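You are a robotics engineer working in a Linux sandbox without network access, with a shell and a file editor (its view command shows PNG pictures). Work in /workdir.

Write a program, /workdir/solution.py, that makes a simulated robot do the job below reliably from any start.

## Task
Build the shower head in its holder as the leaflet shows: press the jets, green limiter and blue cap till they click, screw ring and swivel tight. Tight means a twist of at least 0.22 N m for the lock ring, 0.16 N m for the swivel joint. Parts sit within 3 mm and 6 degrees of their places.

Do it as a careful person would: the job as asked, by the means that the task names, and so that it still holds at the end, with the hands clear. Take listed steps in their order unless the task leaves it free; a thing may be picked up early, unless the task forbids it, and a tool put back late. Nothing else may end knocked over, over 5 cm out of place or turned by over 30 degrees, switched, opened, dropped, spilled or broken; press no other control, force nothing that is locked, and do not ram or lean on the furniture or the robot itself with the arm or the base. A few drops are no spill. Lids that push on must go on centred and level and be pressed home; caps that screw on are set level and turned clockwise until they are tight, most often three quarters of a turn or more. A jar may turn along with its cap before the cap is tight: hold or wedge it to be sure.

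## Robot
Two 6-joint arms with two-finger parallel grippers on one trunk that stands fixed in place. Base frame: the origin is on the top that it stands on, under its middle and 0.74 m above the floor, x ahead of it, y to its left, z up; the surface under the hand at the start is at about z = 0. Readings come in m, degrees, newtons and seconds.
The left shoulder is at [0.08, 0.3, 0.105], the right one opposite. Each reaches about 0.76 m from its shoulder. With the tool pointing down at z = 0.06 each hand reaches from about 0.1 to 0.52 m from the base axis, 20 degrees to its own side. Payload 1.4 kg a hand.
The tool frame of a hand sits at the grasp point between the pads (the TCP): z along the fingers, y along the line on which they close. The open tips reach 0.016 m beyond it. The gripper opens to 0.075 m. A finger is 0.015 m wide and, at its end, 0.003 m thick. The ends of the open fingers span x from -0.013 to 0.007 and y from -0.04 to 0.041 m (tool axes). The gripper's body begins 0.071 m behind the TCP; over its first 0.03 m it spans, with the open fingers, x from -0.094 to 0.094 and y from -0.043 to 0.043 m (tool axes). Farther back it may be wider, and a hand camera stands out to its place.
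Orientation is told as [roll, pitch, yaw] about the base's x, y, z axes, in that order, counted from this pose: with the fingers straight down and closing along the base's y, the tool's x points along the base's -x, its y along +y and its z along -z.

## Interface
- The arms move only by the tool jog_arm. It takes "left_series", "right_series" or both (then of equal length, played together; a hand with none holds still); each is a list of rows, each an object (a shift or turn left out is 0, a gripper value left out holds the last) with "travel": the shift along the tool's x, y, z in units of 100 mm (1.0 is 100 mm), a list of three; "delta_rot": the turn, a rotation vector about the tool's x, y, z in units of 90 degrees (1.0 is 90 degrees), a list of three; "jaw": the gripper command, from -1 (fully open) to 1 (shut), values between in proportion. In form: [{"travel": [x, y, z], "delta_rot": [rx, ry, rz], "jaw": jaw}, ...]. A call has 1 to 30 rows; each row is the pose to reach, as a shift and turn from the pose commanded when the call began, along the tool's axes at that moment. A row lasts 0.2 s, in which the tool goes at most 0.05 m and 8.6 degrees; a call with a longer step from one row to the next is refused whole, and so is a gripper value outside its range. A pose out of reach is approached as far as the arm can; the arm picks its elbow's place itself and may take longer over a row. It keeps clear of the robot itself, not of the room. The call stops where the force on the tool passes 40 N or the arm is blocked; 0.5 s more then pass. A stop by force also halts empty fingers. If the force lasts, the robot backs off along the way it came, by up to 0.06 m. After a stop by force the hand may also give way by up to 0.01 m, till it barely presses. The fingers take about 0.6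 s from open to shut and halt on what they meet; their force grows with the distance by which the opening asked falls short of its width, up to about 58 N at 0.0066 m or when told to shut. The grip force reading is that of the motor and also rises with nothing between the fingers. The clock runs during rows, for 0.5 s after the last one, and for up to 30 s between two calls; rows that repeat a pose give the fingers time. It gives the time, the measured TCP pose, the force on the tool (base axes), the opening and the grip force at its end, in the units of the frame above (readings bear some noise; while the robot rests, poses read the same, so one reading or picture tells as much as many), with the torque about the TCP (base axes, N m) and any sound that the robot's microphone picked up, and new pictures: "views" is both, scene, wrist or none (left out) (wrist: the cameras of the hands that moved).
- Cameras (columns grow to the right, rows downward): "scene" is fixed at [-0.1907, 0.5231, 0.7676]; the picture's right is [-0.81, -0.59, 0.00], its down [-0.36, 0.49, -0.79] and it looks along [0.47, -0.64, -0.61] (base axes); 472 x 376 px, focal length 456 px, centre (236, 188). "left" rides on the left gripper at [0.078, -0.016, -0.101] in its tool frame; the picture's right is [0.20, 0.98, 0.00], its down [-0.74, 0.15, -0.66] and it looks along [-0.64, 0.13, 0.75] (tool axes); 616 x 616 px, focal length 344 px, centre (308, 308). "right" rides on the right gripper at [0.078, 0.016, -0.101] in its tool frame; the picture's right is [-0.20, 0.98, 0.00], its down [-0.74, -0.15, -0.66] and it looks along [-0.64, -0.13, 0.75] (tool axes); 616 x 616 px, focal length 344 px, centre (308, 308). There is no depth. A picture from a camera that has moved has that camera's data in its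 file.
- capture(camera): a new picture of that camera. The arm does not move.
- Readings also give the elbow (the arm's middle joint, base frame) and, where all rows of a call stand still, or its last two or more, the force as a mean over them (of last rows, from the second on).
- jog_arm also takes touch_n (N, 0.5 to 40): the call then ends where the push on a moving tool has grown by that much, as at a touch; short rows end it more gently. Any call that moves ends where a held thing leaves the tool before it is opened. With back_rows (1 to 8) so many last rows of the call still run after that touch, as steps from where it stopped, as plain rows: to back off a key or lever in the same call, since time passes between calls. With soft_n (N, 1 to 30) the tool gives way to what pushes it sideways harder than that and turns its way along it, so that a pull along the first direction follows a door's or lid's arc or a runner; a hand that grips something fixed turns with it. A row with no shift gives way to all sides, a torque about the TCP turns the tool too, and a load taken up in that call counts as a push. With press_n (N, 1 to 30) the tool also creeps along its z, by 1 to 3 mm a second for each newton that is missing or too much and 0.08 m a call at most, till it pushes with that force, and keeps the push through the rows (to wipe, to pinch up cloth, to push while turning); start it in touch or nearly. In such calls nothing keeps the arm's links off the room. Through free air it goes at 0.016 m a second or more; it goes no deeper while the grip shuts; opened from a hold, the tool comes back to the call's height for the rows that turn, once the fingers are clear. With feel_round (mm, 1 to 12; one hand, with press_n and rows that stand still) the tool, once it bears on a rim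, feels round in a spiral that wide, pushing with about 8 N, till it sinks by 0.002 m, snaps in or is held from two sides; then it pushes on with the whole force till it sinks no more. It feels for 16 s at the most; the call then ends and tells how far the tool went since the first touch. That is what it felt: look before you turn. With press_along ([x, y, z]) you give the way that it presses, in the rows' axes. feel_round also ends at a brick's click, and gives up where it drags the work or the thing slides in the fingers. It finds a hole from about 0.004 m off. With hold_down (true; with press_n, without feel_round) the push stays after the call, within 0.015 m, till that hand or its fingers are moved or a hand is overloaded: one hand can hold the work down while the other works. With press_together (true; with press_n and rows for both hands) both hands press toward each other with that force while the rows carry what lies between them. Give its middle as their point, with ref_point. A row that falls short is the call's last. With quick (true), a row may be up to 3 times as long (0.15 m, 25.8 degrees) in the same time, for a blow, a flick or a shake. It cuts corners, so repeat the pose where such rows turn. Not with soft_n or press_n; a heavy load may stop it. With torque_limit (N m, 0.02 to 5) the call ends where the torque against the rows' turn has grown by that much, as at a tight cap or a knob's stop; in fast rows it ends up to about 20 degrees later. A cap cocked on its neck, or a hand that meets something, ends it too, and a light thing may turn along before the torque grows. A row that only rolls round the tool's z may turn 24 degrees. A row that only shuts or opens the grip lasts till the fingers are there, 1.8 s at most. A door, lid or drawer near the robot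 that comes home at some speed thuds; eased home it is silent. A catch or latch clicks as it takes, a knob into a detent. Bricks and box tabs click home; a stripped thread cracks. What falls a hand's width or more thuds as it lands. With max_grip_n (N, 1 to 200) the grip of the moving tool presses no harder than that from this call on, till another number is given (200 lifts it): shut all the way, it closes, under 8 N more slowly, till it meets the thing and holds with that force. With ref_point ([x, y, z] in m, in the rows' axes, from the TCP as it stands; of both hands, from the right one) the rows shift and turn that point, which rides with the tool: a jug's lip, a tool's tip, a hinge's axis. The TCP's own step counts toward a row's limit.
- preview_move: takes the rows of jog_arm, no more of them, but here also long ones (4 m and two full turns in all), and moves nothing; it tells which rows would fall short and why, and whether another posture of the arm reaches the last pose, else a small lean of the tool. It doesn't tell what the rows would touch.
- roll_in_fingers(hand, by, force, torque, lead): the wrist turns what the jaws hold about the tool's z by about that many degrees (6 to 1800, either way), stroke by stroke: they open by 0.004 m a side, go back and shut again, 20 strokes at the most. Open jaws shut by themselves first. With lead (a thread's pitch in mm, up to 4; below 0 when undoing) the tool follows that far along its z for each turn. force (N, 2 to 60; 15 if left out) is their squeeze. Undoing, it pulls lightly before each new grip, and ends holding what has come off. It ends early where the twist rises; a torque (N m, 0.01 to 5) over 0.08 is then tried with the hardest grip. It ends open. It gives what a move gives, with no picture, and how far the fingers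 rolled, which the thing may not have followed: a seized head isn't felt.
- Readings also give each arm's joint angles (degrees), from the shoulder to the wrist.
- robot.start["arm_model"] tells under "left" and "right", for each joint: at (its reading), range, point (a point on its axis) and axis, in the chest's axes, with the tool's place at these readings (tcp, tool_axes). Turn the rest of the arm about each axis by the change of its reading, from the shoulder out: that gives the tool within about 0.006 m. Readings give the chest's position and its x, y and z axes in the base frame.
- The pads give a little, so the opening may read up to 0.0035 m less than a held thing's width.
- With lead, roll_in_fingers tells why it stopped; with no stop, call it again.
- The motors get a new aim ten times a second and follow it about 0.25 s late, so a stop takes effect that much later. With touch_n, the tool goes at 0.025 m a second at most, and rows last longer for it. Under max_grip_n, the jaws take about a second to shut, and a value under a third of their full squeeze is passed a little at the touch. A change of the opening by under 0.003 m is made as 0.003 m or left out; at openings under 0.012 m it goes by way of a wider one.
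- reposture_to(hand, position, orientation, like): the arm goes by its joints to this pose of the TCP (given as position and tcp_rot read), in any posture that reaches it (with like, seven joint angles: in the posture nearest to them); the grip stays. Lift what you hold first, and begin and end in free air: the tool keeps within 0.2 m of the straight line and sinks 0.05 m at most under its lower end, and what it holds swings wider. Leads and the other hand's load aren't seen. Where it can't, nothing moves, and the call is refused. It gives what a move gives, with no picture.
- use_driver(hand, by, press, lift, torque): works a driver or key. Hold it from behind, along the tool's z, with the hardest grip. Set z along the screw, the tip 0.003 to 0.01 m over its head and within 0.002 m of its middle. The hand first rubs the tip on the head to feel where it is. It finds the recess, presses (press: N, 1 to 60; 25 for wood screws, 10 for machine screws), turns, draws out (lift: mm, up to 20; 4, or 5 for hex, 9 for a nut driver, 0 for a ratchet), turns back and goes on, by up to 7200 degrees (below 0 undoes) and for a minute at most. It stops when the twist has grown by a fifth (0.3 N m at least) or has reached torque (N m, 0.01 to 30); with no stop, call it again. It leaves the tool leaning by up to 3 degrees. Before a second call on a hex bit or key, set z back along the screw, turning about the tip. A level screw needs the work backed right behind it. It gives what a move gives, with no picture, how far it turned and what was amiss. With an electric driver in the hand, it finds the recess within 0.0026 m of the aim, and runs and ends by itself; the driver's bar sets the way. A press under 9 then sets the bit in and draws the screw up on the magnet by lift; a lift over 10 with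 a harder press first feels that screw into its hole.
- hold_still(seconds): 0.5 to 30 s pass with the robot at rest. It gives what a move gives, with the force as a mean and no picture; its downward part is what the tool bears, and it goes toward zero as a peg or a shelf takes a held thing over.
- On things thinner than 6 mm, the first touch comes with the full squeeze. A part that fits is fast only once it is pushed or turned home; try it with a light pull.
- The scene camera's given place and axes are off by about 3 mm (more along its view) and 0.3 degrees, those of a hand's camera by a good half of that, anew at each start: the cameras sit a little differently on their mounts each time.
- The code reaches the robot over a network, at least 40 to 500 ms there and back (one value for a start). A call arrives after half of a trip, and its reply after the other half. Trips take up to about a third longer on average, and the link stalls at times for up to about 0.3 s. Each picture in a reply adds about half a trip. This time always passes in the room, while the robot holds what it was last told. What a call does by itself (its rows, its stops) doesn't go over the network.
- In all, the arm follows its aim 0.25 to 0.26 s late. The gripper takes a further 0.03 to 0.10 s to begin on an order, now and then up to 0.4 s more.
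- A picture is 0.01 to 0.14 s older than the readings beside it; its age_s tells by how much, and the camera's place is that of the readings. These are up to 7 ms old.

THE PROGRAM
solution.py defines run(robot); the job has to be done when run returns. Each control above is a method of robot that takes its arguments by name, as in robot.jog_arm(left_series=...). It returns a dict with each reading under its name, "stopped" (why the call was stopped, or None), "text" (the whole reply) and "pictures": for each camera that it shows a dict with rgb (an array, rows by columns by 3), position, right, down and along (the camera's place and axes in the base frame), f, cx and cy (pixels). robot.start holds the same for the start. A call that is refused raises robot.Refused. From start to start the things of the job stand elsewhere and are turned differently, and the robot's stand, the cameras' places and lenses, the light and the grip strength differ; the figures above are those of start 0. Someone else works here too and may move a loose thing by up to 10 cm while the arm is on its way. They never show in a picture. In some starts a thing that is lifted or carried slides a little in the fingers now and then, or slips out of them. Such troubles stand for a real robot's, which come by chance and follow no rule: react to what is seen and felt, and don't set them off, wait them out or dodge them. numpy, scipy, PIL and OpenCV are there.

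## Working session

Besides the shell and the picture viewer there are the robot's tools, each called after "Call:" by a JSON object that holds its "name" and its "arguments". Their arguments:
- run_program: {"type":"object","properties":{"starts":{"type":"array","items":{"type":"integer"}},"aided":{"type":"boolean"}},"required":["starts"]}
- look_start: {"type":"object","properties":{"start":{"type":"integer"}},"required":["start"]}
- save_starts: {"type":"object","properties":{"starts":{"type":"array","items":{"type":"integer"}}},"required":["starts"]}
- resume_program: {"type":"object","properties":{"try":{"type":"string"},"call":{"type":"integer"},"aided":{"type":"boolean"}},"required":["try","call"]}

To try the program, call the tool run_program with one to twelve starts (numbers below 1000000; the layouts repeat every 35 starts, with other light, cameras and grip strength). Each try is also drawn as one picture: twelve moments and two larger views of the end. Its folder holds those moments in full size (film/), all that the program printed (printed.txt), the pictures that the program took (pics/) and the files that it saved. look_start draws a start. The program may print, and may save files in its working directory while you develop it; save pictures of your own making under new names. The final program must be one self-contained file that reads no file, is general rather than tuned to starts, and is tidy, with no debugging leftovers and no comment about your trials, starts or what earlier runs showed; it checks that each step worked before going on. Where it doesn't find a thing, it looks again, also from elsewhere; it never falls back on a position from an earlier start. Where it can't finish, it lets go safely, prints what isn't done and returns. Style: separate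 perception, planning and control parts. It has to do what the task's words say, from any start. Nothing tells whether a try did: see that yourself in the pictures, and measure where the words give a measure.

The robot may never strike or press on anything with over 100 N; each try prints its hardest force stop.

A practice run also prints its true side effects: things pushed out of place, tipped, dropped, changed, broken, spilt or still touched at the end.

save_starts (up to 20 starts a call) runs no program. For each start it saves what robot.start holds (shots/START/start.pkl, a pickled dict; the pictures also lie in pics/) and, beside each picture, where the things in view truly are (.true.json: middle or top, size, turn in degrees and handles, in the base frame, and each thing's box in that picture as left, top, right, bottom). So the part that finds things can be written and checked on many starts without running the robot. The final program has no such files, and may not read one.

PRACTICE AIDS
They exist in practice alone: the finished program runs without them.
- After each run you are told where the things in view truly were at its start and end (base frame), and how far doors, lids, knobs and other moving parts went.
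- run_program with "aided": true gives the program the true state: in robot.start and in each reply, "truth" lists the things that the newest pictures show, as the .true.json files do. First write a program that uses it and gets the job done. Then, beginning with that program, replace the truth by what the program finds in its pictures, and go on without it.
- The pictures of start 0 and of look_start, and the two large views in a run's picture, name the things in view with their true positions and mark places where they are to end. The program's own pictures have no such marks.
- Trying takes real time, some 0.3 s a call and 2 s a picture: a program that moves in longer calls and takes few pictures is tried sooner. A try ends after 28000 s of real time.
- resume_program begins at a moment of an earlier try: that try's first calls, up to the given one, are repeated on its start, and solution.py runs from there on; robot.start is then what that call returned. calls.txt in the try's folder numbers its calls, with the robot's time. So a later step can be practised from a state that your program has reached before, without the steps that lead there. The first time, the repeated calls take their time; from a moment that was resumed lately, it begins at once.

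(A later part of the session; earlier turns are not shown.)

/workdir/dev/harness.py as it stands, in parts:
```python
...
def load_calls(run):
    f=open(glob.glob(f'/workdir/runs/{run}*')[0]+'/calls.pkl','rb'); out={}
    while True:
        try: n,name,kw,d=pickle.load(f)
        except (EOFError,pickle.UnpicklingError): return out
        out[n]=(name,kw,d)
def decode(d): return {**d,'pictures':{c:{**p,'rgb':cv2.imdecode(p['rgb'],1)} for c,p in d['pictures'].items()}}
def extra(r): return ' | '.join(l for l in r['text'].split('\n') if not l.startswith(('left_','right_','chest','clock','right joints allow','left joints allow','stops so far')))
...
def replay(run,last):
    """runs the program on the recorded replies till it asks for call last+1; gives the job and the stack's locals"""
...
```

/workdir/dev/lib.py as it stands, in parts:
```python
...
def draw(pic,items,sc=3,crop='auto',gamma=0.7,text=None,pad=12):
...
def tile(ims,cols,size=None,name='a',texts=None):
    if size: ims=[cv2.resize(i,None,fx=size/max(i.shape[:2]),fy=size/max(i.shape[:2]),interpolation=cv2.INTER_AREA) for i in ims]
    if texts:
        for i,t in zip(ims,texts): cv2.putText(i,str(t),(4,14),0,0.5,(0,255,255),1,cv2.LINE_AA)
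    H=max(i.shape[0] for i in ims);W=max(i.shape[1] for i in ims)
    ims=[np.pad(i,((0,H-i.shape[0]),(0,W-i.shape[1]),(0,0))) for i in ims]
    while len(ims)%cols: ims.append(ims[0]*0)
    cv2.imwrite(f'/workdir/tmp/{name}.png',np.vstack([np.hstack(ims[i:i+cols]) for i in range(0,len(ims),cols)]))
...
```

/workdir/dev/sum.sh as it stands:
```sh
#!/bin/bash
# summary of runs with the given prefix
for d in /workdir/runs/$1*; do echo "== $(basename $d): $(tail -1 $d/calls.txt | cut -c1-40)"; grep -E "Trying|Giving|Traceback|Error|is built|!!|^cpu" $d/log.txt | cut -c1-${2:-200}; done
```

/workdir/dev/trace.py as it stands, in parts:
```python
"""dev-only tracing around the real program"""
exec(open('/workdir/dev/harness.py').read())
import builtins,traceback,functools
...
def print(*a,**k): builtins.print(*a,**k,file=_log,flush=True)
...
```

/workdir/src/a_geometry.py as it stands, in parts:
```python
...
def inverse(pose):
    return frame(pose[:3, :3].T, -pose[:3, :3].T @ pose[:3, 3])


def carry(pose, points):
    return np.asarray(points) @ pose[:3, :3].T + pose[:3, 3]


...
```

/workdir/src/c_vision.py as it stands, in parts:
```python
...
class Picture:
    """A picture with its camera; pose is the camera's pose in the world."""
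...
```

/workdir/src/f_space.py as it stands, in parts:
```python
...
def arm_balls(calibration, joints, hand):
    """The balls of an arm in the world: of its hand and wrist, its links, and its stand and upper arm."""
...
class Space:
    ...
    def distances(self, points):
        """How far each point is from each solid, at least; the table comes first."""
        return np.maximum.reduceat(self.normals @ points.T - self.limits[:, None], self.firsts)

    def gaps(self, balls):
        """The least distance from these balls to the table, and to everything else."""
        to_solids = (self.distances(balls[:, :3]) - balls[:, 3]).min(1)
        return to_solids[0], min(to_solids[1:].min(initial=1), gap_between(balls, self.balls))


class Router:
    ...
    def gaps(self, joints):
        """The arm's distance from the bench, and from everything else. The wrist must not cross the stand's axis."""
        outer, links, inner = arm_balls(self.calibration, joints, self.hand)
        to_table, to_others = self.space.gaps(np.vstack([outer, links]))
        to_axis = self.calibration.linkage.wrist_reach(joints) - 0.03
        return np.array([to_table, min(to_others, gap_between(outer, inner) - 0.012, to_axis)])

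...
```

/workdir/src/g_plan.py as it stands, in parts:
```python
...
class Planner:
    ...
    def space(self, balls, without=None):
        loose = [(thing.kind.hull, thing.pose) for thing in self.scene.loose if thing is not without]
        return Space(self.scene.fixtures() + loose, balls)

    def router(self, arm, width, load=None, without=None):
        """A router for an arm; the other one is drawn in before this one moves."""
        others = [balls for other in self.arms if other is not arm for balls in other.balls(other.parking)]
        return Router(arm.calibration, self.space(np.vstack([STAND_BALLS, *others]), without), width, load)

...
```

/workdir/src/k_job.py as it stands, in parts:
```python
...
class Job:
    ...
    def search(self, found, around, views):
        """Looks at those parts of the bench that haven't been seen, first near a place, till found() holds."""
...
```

Call:
{"name": "run_program", "arguments": {"starts": [4,5,6,7,8,9,10,12], "aided": true}}

```text
start 4: the program ran to its end; ended at 981 s after 460 calls; force stops 0; side effects: none; picture: runs/032_start4/film.png
truly, at the start (base frame, m): water spreader middle [0.411, 0.074, 0.007], turned 126.0 degrees; back shell middle [0.457, -0.364, 0.024], turned -93.0 degrees; grit filter middle [0.468, 0.199, 0.011], turned -50.0 degrees; jet insert middle [0.224, -0.067, 0.01], turned 88.0 degrees; jet insert middle [0.396, 0.252, 0.01], turned -147.0 degrees; jet insert middle [0.295, 0.015, 0.01], turned -66.0 degrees; jet insert middle [0.236, 0.247, 0.01], turned -9.0 degrees; lock ring middle [0.18, -0.347, 0.006], turned 173.0 degrees; flow limiter middle [0.223, -0.14, 0.008], turned 116.0 degrees; swivel joint middle [0.345, -0.261, 0.016], turned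 -119.0 degrees; dust cap middle [0.373, 0.185, 0.009], turned -99.0 degrees; shower face plate middle [0.36, -0.108, 0.053], turned -90.0 degrees; leaflet middle [0.637, -0.131, 0.133], turned -91.0 degrees
truly, at the end (base frame, m): back shell middle [0.359, -0.108, 0.044], turned -91.0 degrees; lock ring middle [0.36, -0.108, 0.074], turned -147.0 degrees; swivel joint middle [0.36, -0.108, 0.111], turned -29.0 degrees; dust cap middle [0.36, -0.108, 0.142], turned -126.0 degrees; shower face plate middle [0.36, -0.108, 0.053], turned -91.0 degrees

start 5: the program ran to its end; ended at 1071 s after 491 calls; force stops 0; side effects: none; picture: runs/032_start5/film.png
truly, at the start (base frame, m): water spreader middle [0.402, 0.125, 0.007], turned -66.0 degrees; back shell middle [0.366, -0.365, 0.024], turned -7.0 degrees; grit filter middle [0.355, 0.036, 0.011], turned -170.0 degrees; jet insert middle [0.426, 0.213, 0.01], turned -58.0 degrees; jet insert middle [0.243, -0.053, 0.01], turned 82.0 degrees; jet insert middle [0.23, -0.216, 0.01], turned -68.0 degrees; jet insert middle [0.498, 0.258, 0.01], turned 105.0 degrees; flow limiter middle [0.261, -0.314, 0.008], turned 156.0 degrees; swivel joint middle [0.203, -0.311, 0.016], turned 36.0 degrees; dust cap middle [0.199, -0.115, 0.009], turned -22.0 degrees; shower face plate middle [0.36, -0.108, 0.053], turned -90.0 degrees; leaflet middle [0.646, -0.124, 0.133], turned -87.0 degrees
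truly, at the end (base frame, m): back shell middle [0.359, -0.109, 0.044], turned -1.0 degrees; grit filter middle [0.36, -0.108, 0.137], turned 172.0 degrees; jet insert middle [0.327, -0.074, 0.023], turned 123.0 degrees; jet insert middle [0.395, -0.075, 0.023], turned -38.0 degrees; jet insert middle [0.394, -0.143, 0.023], turned -37.0 degrees; lock ring middle [0.36, -0.108, 0.074], turned 40.0 degrees; flow limiter middle [0.36, -0.108, 0.096], turned -151.0 degrees; swivel joint middle [0.36, -0.108, 0.111], turned -137.0 degrees; dust cap middle [0.36, -0.108, 0.142], turned -40.0 degrees; shower face plate middle [0.36, -0.108, 0.053], turned -91.0 degrees

start 6: the program ran to its end; ended at 1232 s after 493 calls; force stops 0; side effects: none; picture: runs/032_start6/film.png
truly, at the start (base frame, m): water spreader middle [0.319, 0.165, 0.007], turned 153.0 degrees; back shell middle [0.432, -0.339, 0.024], turned -97.0 degrees; grit filter middle [0.401, 0.081, 0.011], turned -84.0 degrees; jet insert middle [0.21, 0.133, 0.01], turned -22.0 degrees; jet insert middle [0.513, 0.093, 0.01], turned -75.0 degrees; jet insert middle [0.244, -0.089, 0.01], turned -153.0 degrees; jet insert middle [0.427, 0.252, 0.01], turned 0.0 degrees; lock ring middle [0.166, -0.074, 0.006], turned 104.0 degrees; flow limiter middle [0.266, -0.214, 0.008], turned 55.0 degrees; swivel joint middle [0.176, -0.216, 0.016], turned -104.0 degrees; dust cap middle [0.243, 0.268, 0.009], turned -65.0 degrees; shower face plate middle [0.36, -0.108, 0.053], turned -90.0 degrees; leaflet middle [0.633, -0.192, 0.133], turned -86.0 degrees
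truly, at the end (base frame, m): back shell middle [0.36, -0.109, 0.044], turned -91.0 degrees; lock ring middle [0.36, -0.108, 0.074], turned 120.0 degrees; swivel joint middle [0.36, -0.108, 0.111], turned -55.0 degrees; dust cap middle [0.36, -0.108, 0.142], turned -107.0 degrees; shower face plate middle [0.36, -0.108, 0.053], turned -91.0 degrees

start 7: the program ran to its end; ended at 1398 s after 591 calls; force stops 0; side effects: none; picture: runs/032_start7/film.png
truly, at the start (base frame, m): water spreader middle [0.397, 0.203, 0.007], turned -4.0 degrees; back shell middle [0.514, -0.26, 0.024], turned 8.0 degrees; grit filter middle [0.486, 0.322, 0.011], turned -23.0 degrees; jet insert middle [0.442, 0.122, 0.01], turned 147.0 degrees; jet insert middle [0.077, 0.121, 0.01], turned -126.0 degrees; jet insert middle [0.227, -0.052, 0.01], turned -26.0 degrees; jet insert middle [0.136, -0.001, 0.01], turned 34.0 degrees; lock ring middle [0.246, 0.014, 0.006], turned -176.0 degrees; flow limiter middle [0.221, -0.368, 0.008], turned -71.0 degrees; swivel joint middle [0.251, -0.167, 0.016], turned -61.0 degrees; dust cap middle [0.227, 0.342, 0.009], turned 96.0 degrees; shower face plate middle [0.36, -0.008, 0.053], turned -90.0 degrees; leaflet middle [0.632, 0.069, 0.133], turned -85.0 degrees
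truly, at the end (base frame, m): back shell middle [0.36, -0.008, 0.044], turned 89.0 degrees; lock ring middle [0.36, -0.008, 0.074], turned -116.0 degrees; swivel joint middle [0.36, -0.008, 0.111], turned -111.0 degrees; dust cap middle [0.36, -0.008, 0.142], turned -13.0 degrees; shower face plate middle [0.36, -0.008, 0.053], turned -91.0 degrees

start 8: the program ran to its end; ended at 1037 s after 443 calls; force stops 0; side effects: none; picture: runs/032_start8/film.png
truly, at the start (base frame, m): water spreader middle [0.328, 0.21, 0.007], turned 39.0 degrees; back shell middle [0.148, 0.117, 0.024], turned -140.0 degrees; grit filter middle [0.379, -0.078, 0.011], turned 126.0 degrees; jet insert middle [0.487, 0.323, 0.01], turned 51.0 degrees; jet insert middle [0.435, 0.18, 0.01], turned 107.0 degrees; jet insert middle [0.355, 0.353, 0.01], turned -73.0 degrees; jet insert middle [0.496, 0.252, 0.01], turned 4.0 degrees; lock ring middle [0.449, -0.02, 0.006], turned -59.0 degrees; flow limiter middle [0.102, -0.113, 0.008], turned -21.0 degrees; swivel joint middle [0.231, -0.208, 0.016], turned 148.0 degrees; dust cap middle [0.569, 0.153, 0.009], turned 77.0 degrees; leaflet middle [0.513, -0.172, 0.133], turned -131.0 degrees; shower face plate middle [0.319, 0.022, 0.053], turned -135.0 degrees
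truly, at the end (base frame, m): back shell middle [0.32, 0.022, 0.044], turned -136.0 degrees; lock ring middle [0.319, 0.022, 0.074], turned -9.0 degrees; swivel joint middle [0.319, 0.022, 0.111], turned -31.0 degrees; dust cap middle [0.319, 0.022, 0.142], turned 43.0 degrees; leaflet middle [0.513, -0.172, 0.133], turned -131.0 degrees; shower face plate middle [0.319, 0.022, 0.053], turned -136.0 degrees

start 9: the program ran to its end; ended at 1167 s after 505 calls; force stops 0; side effects: none; picture: runs/032_start9/film.png
truly, at the start (base frame, m): water spreader middle [0.181, 0.064, 0.007], turned -19.0 degrees; back shell middle [0.324, -0.237, 0.024], turned -90.0 degrees; grit filter middle [0.421, -0.04, 0.011], turned 95.0 degrees; jet insert middle [0.186, -0.095, 0.01], turned 75.0 degrees; jet insert middle [0.453, 0.188, 0.01], turned 153.0 degrees; jet insert middle [0.381, 0.287, 0.01], turned -89.0 degrees; jet insert middle [0.42, -0.167, 0.01], turned -15.0 degrees; lock ring middle [0.388, 0.143, 0.006], turned -130.0 degrees; flow limiter middle [0.222, -0.2, 0.008], turned 119.0 degrees; swivel joint middle [0.366, -0.385, 0.016], turned 111.0 degrees; dust cap middle [0.285, 0.129, 0.009], turned 116.0 degrees; leaflet middle [0.574, -0.127, 0.133], turned -92.0 degrees; shower face plate middle [0.31, -0.058, 0.053], turned -90.0 degrees
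truly, at the end (base frame, m): back shell middle [0.309, -0.058, 0.044], turned -91.0 degrees; grit filter middle [0.31, -0.059, 0.137], turned 87.0 degrees; lock ring middle [0.31, -0.058, 0.074], turned -126.0 degrees; swivel joint middle [0.31, -0.058, 0.111], turned -6.0 degrees; dust cap middle [0.31, -0.058, 0.142], turned 96.0 degrees; shower face plate middle [0.31, -0.058, 0.053], turned -91.0 degrees

start 10: the program ran to its end; ended at 938 s after 402 calls; force stops 0; side effects: none; picture: runs/032_start10/film.png
truly, at the start (base frame, m): water spreader middle [0.465, 0.154, 0.007], turned -179.0 degrees; back shell middle [0.398, -0.368, 0.024], turned -6.0 degrees; grit filter middle [0.526, -0.012, 0.011], turned 138.0 degrees; jet insert middle [0.398, 0.002, 0.01], turned -121.0 degrees; jet insert middle [0.21, -0.106, 0.01], turned 97.0 degrees; jet insert middle [0.491, -0.146, 0.01], turned 71.0 degrees; jet insert middle [0.206, -0.19, 0.01], turned 86.0 degrees; flow limiter middle [0.16, -0.463, 0.008], turned -154.0 degrees; swivel joint middle [0.37, -0.499, 0.016], turned 140.0 degrees; dust cap middle [0.231, 0.075, 0.009], turned 110.0 degrees; shower face plate middle [0.36, -0.208, 0.053], turned -90.0 degrees; leaflet middle [0.644, -0.271, 0.133], turned -90.0 degrees
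truly, at the end (base frame, m): water spreader middle [0.36, -0.209, 0.041], turned 154.0 degrees; back shell middle [0.36, -0.208, 0.044], turned -1.0 degrees; lock ring middle [0.36, -0.208, 0.074], turned -101.0 degrees; swivel joint middle [0.36, -0.208, 0.111], turned 164.0 degrees; dust cap middle [0.36, -0.208, 0.142], turned 71.0 degrees; shower face plate middle [0.36, -0.208, 0.053], turned -91.0 degrees

start 12: the program ran to its end; ended at 861 s after 385 calls; force stops 0; side effects: none; picture: runs/032_start12/film.png
truly, at the start (base frame, m): water spreader middle [0.34, 0.061, 0.007], turned -85.0 degrees; back shell middle [0.436, -0.424, 0.024], turned -92.0 degrees; grit filter middle [0.297, -0.032, 0.011], turned 97.0 degrees; jet insert middle [0.159, -0.078, 0.01], turned 38.0 degrees; jet insert middle [0.254, -0.111, 0.01], turned 62.0 degrees; jet insert middle [0.491, -0.234, 0.01], turned 117.0 degrees; jet insert middle [0.304, 0.174, 0.01], turned 69.0 degrees; lock ring middle [0.211, -0.418, 0.006], turned -14.0 degrees; flow limiter middle [0.483, -0.165, 0.008], turned -18.0 degrees; swivel joint middle [0.193, -0.199, 0.016], turned 51.0 degrees; dust cap middle [0.478, -0.059, 0.009], turned 56.0 degrees; shower face plate middle [0.36, -0.208, 0.053], turned -90.0 degrees; leaflet middle [0.644, -0.104, 0.133], turned -92.0 degrees
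truly, at the end (base frame, m): back shell middle [0.36, -0.209, 0.044], turned -91.0 degrees; grit filter middle [0.297, -0.032, 0.011], turned 97.0 degrees; lock ring middle [0.36, -0.208, 0.074], turned 115.0 degrees; flow limiter middle [0.36, -0.208, 0.096], turned 2.0 degrees; swivel joint middle [0.193, -0.199, 0.016], turned 51.0 degrees; dust cap middle [0.478, -0.059, 0.009], turned 56.0 degrees; shower face plate middle [0.36, -0.208, 0.053], turned -91.0 degrees
```

```bash
cd /workdir; dev/sum.sh 032
```

```text
== 032_start10: 402 938.0 s jog_arm
The shower head is built.
cpu 64
== 032_start12: 385 860.5 s jog_arm
Trying again: the jet wasn't gripped as planned.
Trying again: the left hand doesn't see the holder.
Trying again: the left hand doesn't see the holder.
Trying again: the left hand doesn't see the holder.
Trying again: the left hand doesn't see the holder.
Trying again: the left hand doesn't see the holder.
Trying again: the left hand doesn't see the holder.
Trying again: the left hand doesn't see the holder.
Trying again: the left hand doesn't see the holder.
Trying again: the left hand doesn't see the holder.
Trying again: the left hand doesn't see the holder.
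Trying again: the left hand doesn't see the holder.
Trying again: the left hand doesn't see the holder.
Giving up: the left hand doesn't see the holder. Not done: swivel, filter, cap.
cpu 66
== 032_start4: 460 981.1 s jog_arm
Trying again: the jet doesn't go in.
Trying again: the swivel has been moved.
The shower head is built.
cpu 74
== 032_start5: 491 1071.3 s jog_arm
Trying again: the jet doesn't go in.
The shower head is built.
cpu 77
== 032_start6: 493 1232.0 s jog_arm
Trying again: the jet doesn't go in.
Trying again: the swivel isn't where it was seen.
Trying again: the filter can't be put in as it is held.
The shower head is built.
cpu 78
== 032_start7: 591 1397.7 s jog_arm
The shower head is built.
cpu 81
== 032_start8: 443 1036.9 s jog_arm
The shower head is built.
cpu 66
== 032_start9: 505 1167.2 s jog_arm
Trying again: the jet doesn't go in.
The shower head is built.
cpu 76
```

```bash
cd /workdir; for s in 4 5 6 9; do echo == $s; grep -B8 "doesn't go in" runs/032_start$s/log.txt | grep -v "  load" | cut -c1-260; done; echo; grep -B5 -A3 "can't be put" runs/032_start6/log.txt | cut -c1-200; echo SLIDES; for d in runs/03[12]_*; do python3 - $d <<'EOF'
import sys,re
for l in open(sys.argv[1]+'/log.txt'):
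    m=re.search(r'load .* d\((.*?)\) ([\d.]+)deg',l)
    if m and (max(abs(float(x)) for x in m.group(1).split())>2.2 or float(m.group(2))>3.5): print(sys.argv[1][5:],l.strip()[:130])
EOF
done
```

```text
== 4
#83 get_bearings left views 5 off (0.0 0.2 0.1 0.7 -1.0 1.9) loose 8 [5s]
#90 close_on (9.4 -0.0 27.1) ax(-28.3 0.0) q0.89/88 w 0.0203
#92 sight_mark holder q0.85/218 guide q0.82/160 mark (0.1 -0.0 -0.2) plate (-0.1 -0.0) 0.2
#93 line_up yaw 24 stroke 0 ease 16.6
#113 enter (4.7 -3.4 -0.1) (3.5 -1.5 1.7) (4.9 -2.6 0.6) (5.5 -2.2 0.8) (5.5 -2.6 2.5) (5.0 -2.1 5.1) (5.0 -2.2 7.4) (4.6 -1.7 8.6) (3.5 -0.6 10.4) (3.3 -1.2 10.6) (3.5 -1.5 10.8) (3.7 -1.6 12.0) (3.7 -1.7 13.4) (2.5 -1.6 16.2) (-2.2 -1.5 19.8) (-3.8 -1.2 20.4
Trying again: the jet doesn't go in.
== 5
#91 plan jet (138 368 10) tilt0 0 by left tilt 30 ease 37.3 direct
#99 close_on (9.6 0.0 27.5) ax(-28.3 -0.0) q0.88/87 w 0.0203
#101 sight_mark holder q0.77/221 guide q0.86/162 mark (-0.1 -0.2 -0.6) plate (-0.1 0.0) 0.0
#102 line_up yaw 23 stroke 0 ease 17.6
#122 enter (0.7 -1.2 -0.8) (1.2 -0.4 -1.1) (1.1 -1.2 -0.8) (1.6 -0.4 -0.9) (1.6 0.6 -0.4) (2.0 -0.1 0.0) (2.6 -2.4 0.1) (2.6 -2.0 -0.0) (3.2 -2.1 0.0) (2.7 -1.1 0.5) (4.5 -0.1 -0.0) (2.1 5.6 0.1) (0.1 11.0 0.6) (0.2 -6.8 5.2) (2.1 -6.5 3.0) (1.3 -4.7 6.0) (0.7
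Trying again: the jet doesn't go in.
== 6
#80 get_bearings left views 5 off (0.0 -0.2 0.3 -2.2 0.4 -3.3) loose 9 [4s]
#86 close_on (10.2 0.0 27.6) ax(-28.4 -0.0) q0.88/88 w 0.0203
#88 sight_mark holder q0.70/182 guide q0.80/136 mark (0.0 0.1 0.0) plate (-0.1 -0.0) -0.0
#89 line_up yaw 24 stroke 0 ease 16.9
#109 enter (2.0 -0.8 -2.0) (2.1 -0.3 -1.6) (2.7 -2.6 -1.1) (2.1 -1.2 -1.1) (2.7 -0.9 -1.2) (4.2 -0.3 -0.7) (5.1 -1.4 -0.5) (3.8 -0.5 2.2) (2.9 -1.8 3.2) (4.4 -2.3 2.4) (3.9 -1.9 3.9) (3.4 -0.6 6.3) (3.1 -0.1 8.0) (2.5 1.3 10.3) (2.7 0.4 10.3) (2.2 -0.3 11.4) (
Trying again: the jet doesn't go in.
== 9
#81 plan jet (141 251 8) tilt0 0 by left tilt 20 ease 45.3 direct
#87 close_on (6.7 -0.0 28.7) ax(-19.6 0.0) q0.87/83 w 0.0203
#89 sight_mark holder q0.74/226 guide q0.78/160 mark (-0.0 0.2 -0.1) plate (0.0 0.0) -0.0
#90 line_up yaw 25 stroke 0 ease 23.5
#110 enter (0.6 -0.5 -1.5) (-0.9 0.3 -1.5) (-0.7 0.5 -1.7) (2.1 -0.7 -2.1) (0.9 1.6 -1.5) (-0.3 1.2 -1.5) (-1.1 -0.4 -1.4) (-1.1 -1.0 -1.4) (-0.6 -2.2 -1.4) (3.0 0.1 -2.3) (3.6 3.6 -1.5) (0.9 3.4 -1.4) (-1.6 0.2 -1.4) (-2.3 2.8 -1.5) (-2.3 -0.8 -1.6) (-2.1 -2.
Trying again: the jet doesn't go in.

#427 sight_mark holder q0.97/61 guide q0.00/0 mark (-0.2 0.5 0.2) plate (0.1 0.0) 0.0
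#427 in_place swivel True fast True h 0.3 q0.81/186 T(2 -3 111)/0
#427 plan filter (42 190 11) tilt0 0 by right tilt 20 ease 43.0 direct
#436 close_on (7.8 0.0 30.0) ax(-19.7 -0.0) q0.94/81 w 0.0142
#437   load (5.6 0.2 28.4) ax(-20.0 -0.1) d(-2.2 0.2 -1.6) 0.4deg q0.94/43 0.88 w 0.0142
Trying again: the filter can't be put in as it is held.
#439   load (5.7 0.3 28.2) ax(-20.0 -0.3) d(0.1 0.0 -0.2) 0.2deg q0.89/43 0.89 w 0.0142
#443 put_down (-170 80 0) now fil(-171 77 11)35/0 T(-169 72 11)/0
#443 plan filter (-171 77 11) tilt0 0 by right tilt 20 ease 46.5 direct
SLIDES
```

```bash
cd /workdir; export OMP_NUM_THREADS=1; cat > tmp/t.py <<'EOF'
exec(open('/workdir/dev/harness.py').read())
for run,n in (('032_start4',95),('032_start9',92),('032_start6',91)):
    job,F=replay(run,n+1); f=F['enter']['self']; h=f.hand
    top=carry(inverse(h.pose)@f.mark,UP*.094); r=job.planner.router(h,h.width)
    print(run,'stem top in tool',top*1e3,'axis',(inverse(h.pose)@f.mark)[:3,2],'gaps',r.gaps(h.joints)*1e3,h.reply['left_contact_force'], h.calibration.mount[:3,3])
    o=arm_balls(h.calibration,h.joints,r.hand)[0]; D=r.space.distances(o[:,:3])[1:]-o[:,3]; a,b=np.unravel_index(D.argmin(),D.shape); print(a,r.hand[b]*1e3)
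C=load_calls('032_start9'); ims=[]
for n in (89,90): ims.append(draw(Picture(decode(C[n][2])['pictures']['left'],'left'),[],sc=.8,crop=None))
s=cv2.imread('/workdir/start0/pics/000_scene.png'); 
import glob; print(sorted(glob.glob('/workdir/runs/032_start9/film/*')))
d=decode(C[0][2])['pictures']['scene']; ims.append(cv2.resize((255*(d['rgb'][:,:,::-1]/255)**.5).astype(np.uint8)[120:376,0:300],None,fx=2,fy=2,interpolation=cv2.INTER_CUBIC))
tile(ims,3)
EOF
python3 tmp/t.py
```

```text
032_start4 stem top in tool [ 12.89  11.59 -61.25] axis [-0.52 -0.   -0.85] gaps [31.8   2.49] [3.6, -2.9, 1.5] [ 0.08 -0.02 -0.1 ]
5 [  0.    30.15 -66.     8.  ]
032_start9 stem top in tool [ 22.27  13.04 -58.02] axis [-0.34  0.   -0.94] gaps [29.8   7.02] [2.0, -1.7, 6.5] [ 0.08 -0.02 -0.1 ]
5 [  0.    30.15 -66.     8.  ]
032_start6 stem top in tool [ 13.67  11.48 -62.23] axis [-0.5  -0.01 -0.87] gaps [30.46  3.26] [4.0, -3.1, 1.9] [ 0.08 -0.02 -0.1 ]
5 [  0.    30.15 -66.     8.  ]
['/workdir/runs/032_start9/film/00_0s.png', '/workdir/runs/032_start9/film/01_36s.png', '/workdir/runs/032_start9/film/02_75s.png', '/workdir/runs/032_start9/film/03_135s.png', '/workdir/runs/032_start9/film/04_200s.png', '/workdir/runs/032_start9/film/05_285s.png', '/workdir/runs/032_start9/film/06_401s.png', '/workdir/runs/032_start9/film/07_552s.png', '/workdir/runs/032_start9/film/08_723s.png', '/workdir/runs/032_start9/film/09_896s.png', '/workdir/runs/032_start9/film/10_1046s.png', '/workdir/runs/032_start9/film/11_1167s.png']
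```

View /workdir/tmp/a.png

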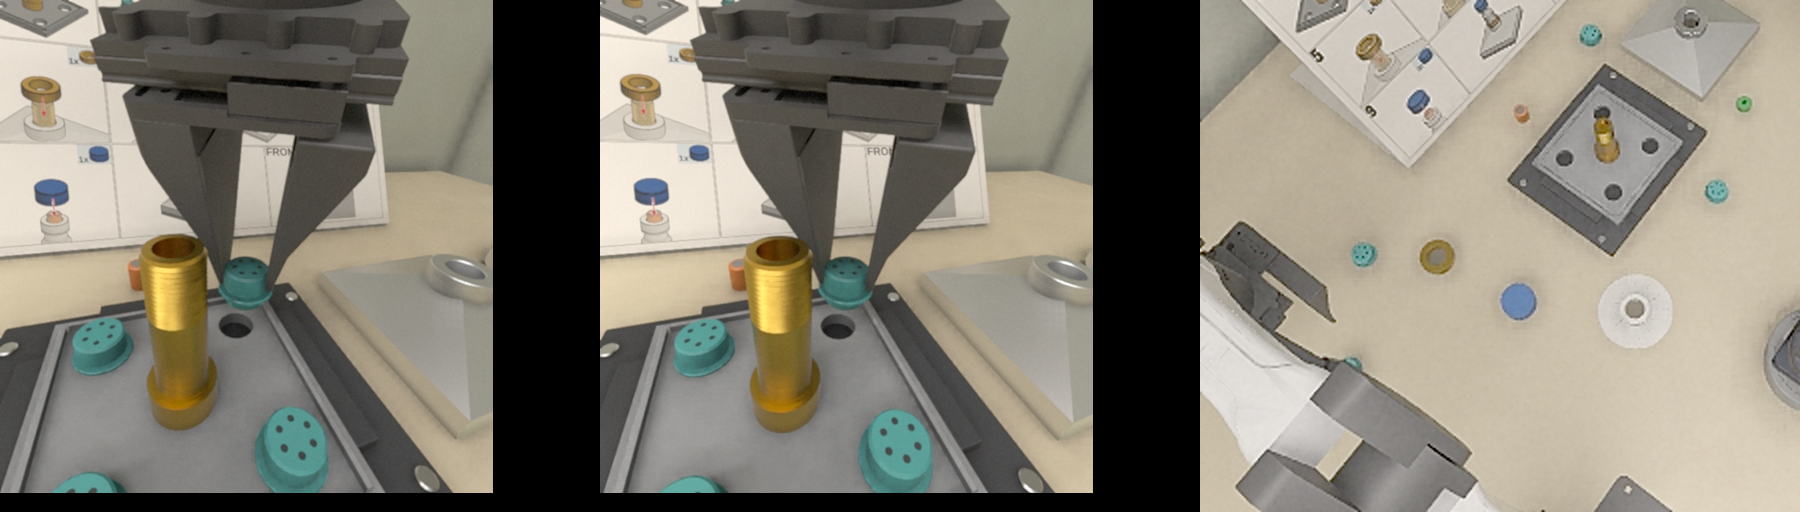

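```bash
cd /workdir; cat > solution.py <<'EOF'
exec(open('/workdir/dev/harness.py').read())
def run(robot):
    ims=[]
    for c in('left','scene'):
        r=robot.capture(camera=c); p=Picture(r['pictures'][c],c)
        ims.append(draw(p,[],sc=2.5,crop=(180,130,440,390)) if c=='left' else draw(p,[],sc=4,crop=(130,130,290,290)))
        print([(t['name'],t['centre'],t.get('tilt')) for t in r['truth'] if t['name'] in('jet insert','shower face plate')])
    tile(ims,2)
EOF
```

```text
(no output)
```

Call:
{"name": "resume_program", "arguments": {"try": "runs/032_start9", "call": 93, "aided": true}}

```text
start 9: the program ran to its end; ended at 213 s after 2 calls; force stops 0; side effects: sh jet1 is still touched; picture: runs/033_start9/film.png
truly, at the start (base frame, m): water spreader middle [0.181, 0.064, 0.007], turned -19.0 degrees; back shell middle [0.324, -0.237, 0.024], turned -90.0 degrees; grit filter middle [0.421, -0.04, 0.011], turned 95.0 degrees; jet insert middle [0.186, -0.095, 0.01], turned 75.0 degrees; jet insert middle [0.453, 0.188, 0.01], turned 153.0 degrees; jet insert middle [0.381, 0.287, 0.01], turned -89.0 degrees; jet insert middle [0.42, -0.167, 0.01], turned -15.0 degrees; lock ring middle [0.388, 0.143, 0.006], turned -130.0 degrees; flow limiter middle [0.222, -0.2, 0.008], turned 119.0 degrees; swivel joint middle [0.366, -0.385, 0.016], turned 111.0 degrees; dust cap middle [0.285, 0.129, 0.009], turned 116.0 degrees; leaflet middle [0.574, -0.127, 0.133], turned -92.0 degrees; shower face plate middle [0.31, -0.058, 0.053], turned -90.0 degrees
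truly, at the end (base frame, m): water spreader middle [0.181, 0.064, 0.007], turned -19.0 degrees; back shell middle [0.324, -0.237, 0.024], turned -90.0 degrees; grit filter middle [0.421, -0.04, 0.011], turned 95.0 degrees; jet insert middle [0.343, -0.024, 0.023], turned 54.0 degrees; jet insert middle [0.34, -0.092, 0.03], turned 135.0 degrees; jet insert middle [0.275, -0.092, 0.023], turned 171.0 degrees; jet insert middle [0.275, -0.024, 0.023], turned 75.0 degrees; lock ring middle [0.388, 0.143, 0.006], turned -130.0 degrees; flow limiter middle [0.222, -0.2, 0.008], turned 119.0 degrees; swivel joint middle [0.366, -0.385, 0.016], turned 111.0 degrees; shower face plate middle [0.309, -0.058, 0.053], turned -90.0 degrees; leaflet middle [0.574, -0.127, 0.133], turned -92.0 degrees
[('jet insert', [0.343, -0.024, 0.023], 0), ('jet insert', [0.34, -0.092, 0.03], 0), ('jet insert', [0.275, -0.092, 0.023], 0), ('jet insert', [0.275, -0.024, 0.023], 0), ('shower face plate', [0.309, -0.058, 0.053], 0)]
[('jet insert', [0.343, -0.024, 0.023], 0), ('jet insert', [0.34, -0.092, 0.03], 0), ('jet insert', [0.275, -0.092, 0.023], 0), ('jet insert', [0.275, -0.024, 0.023], 0), ('shower face plate', [0.309, -0.058, 0.053], 0)]
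```

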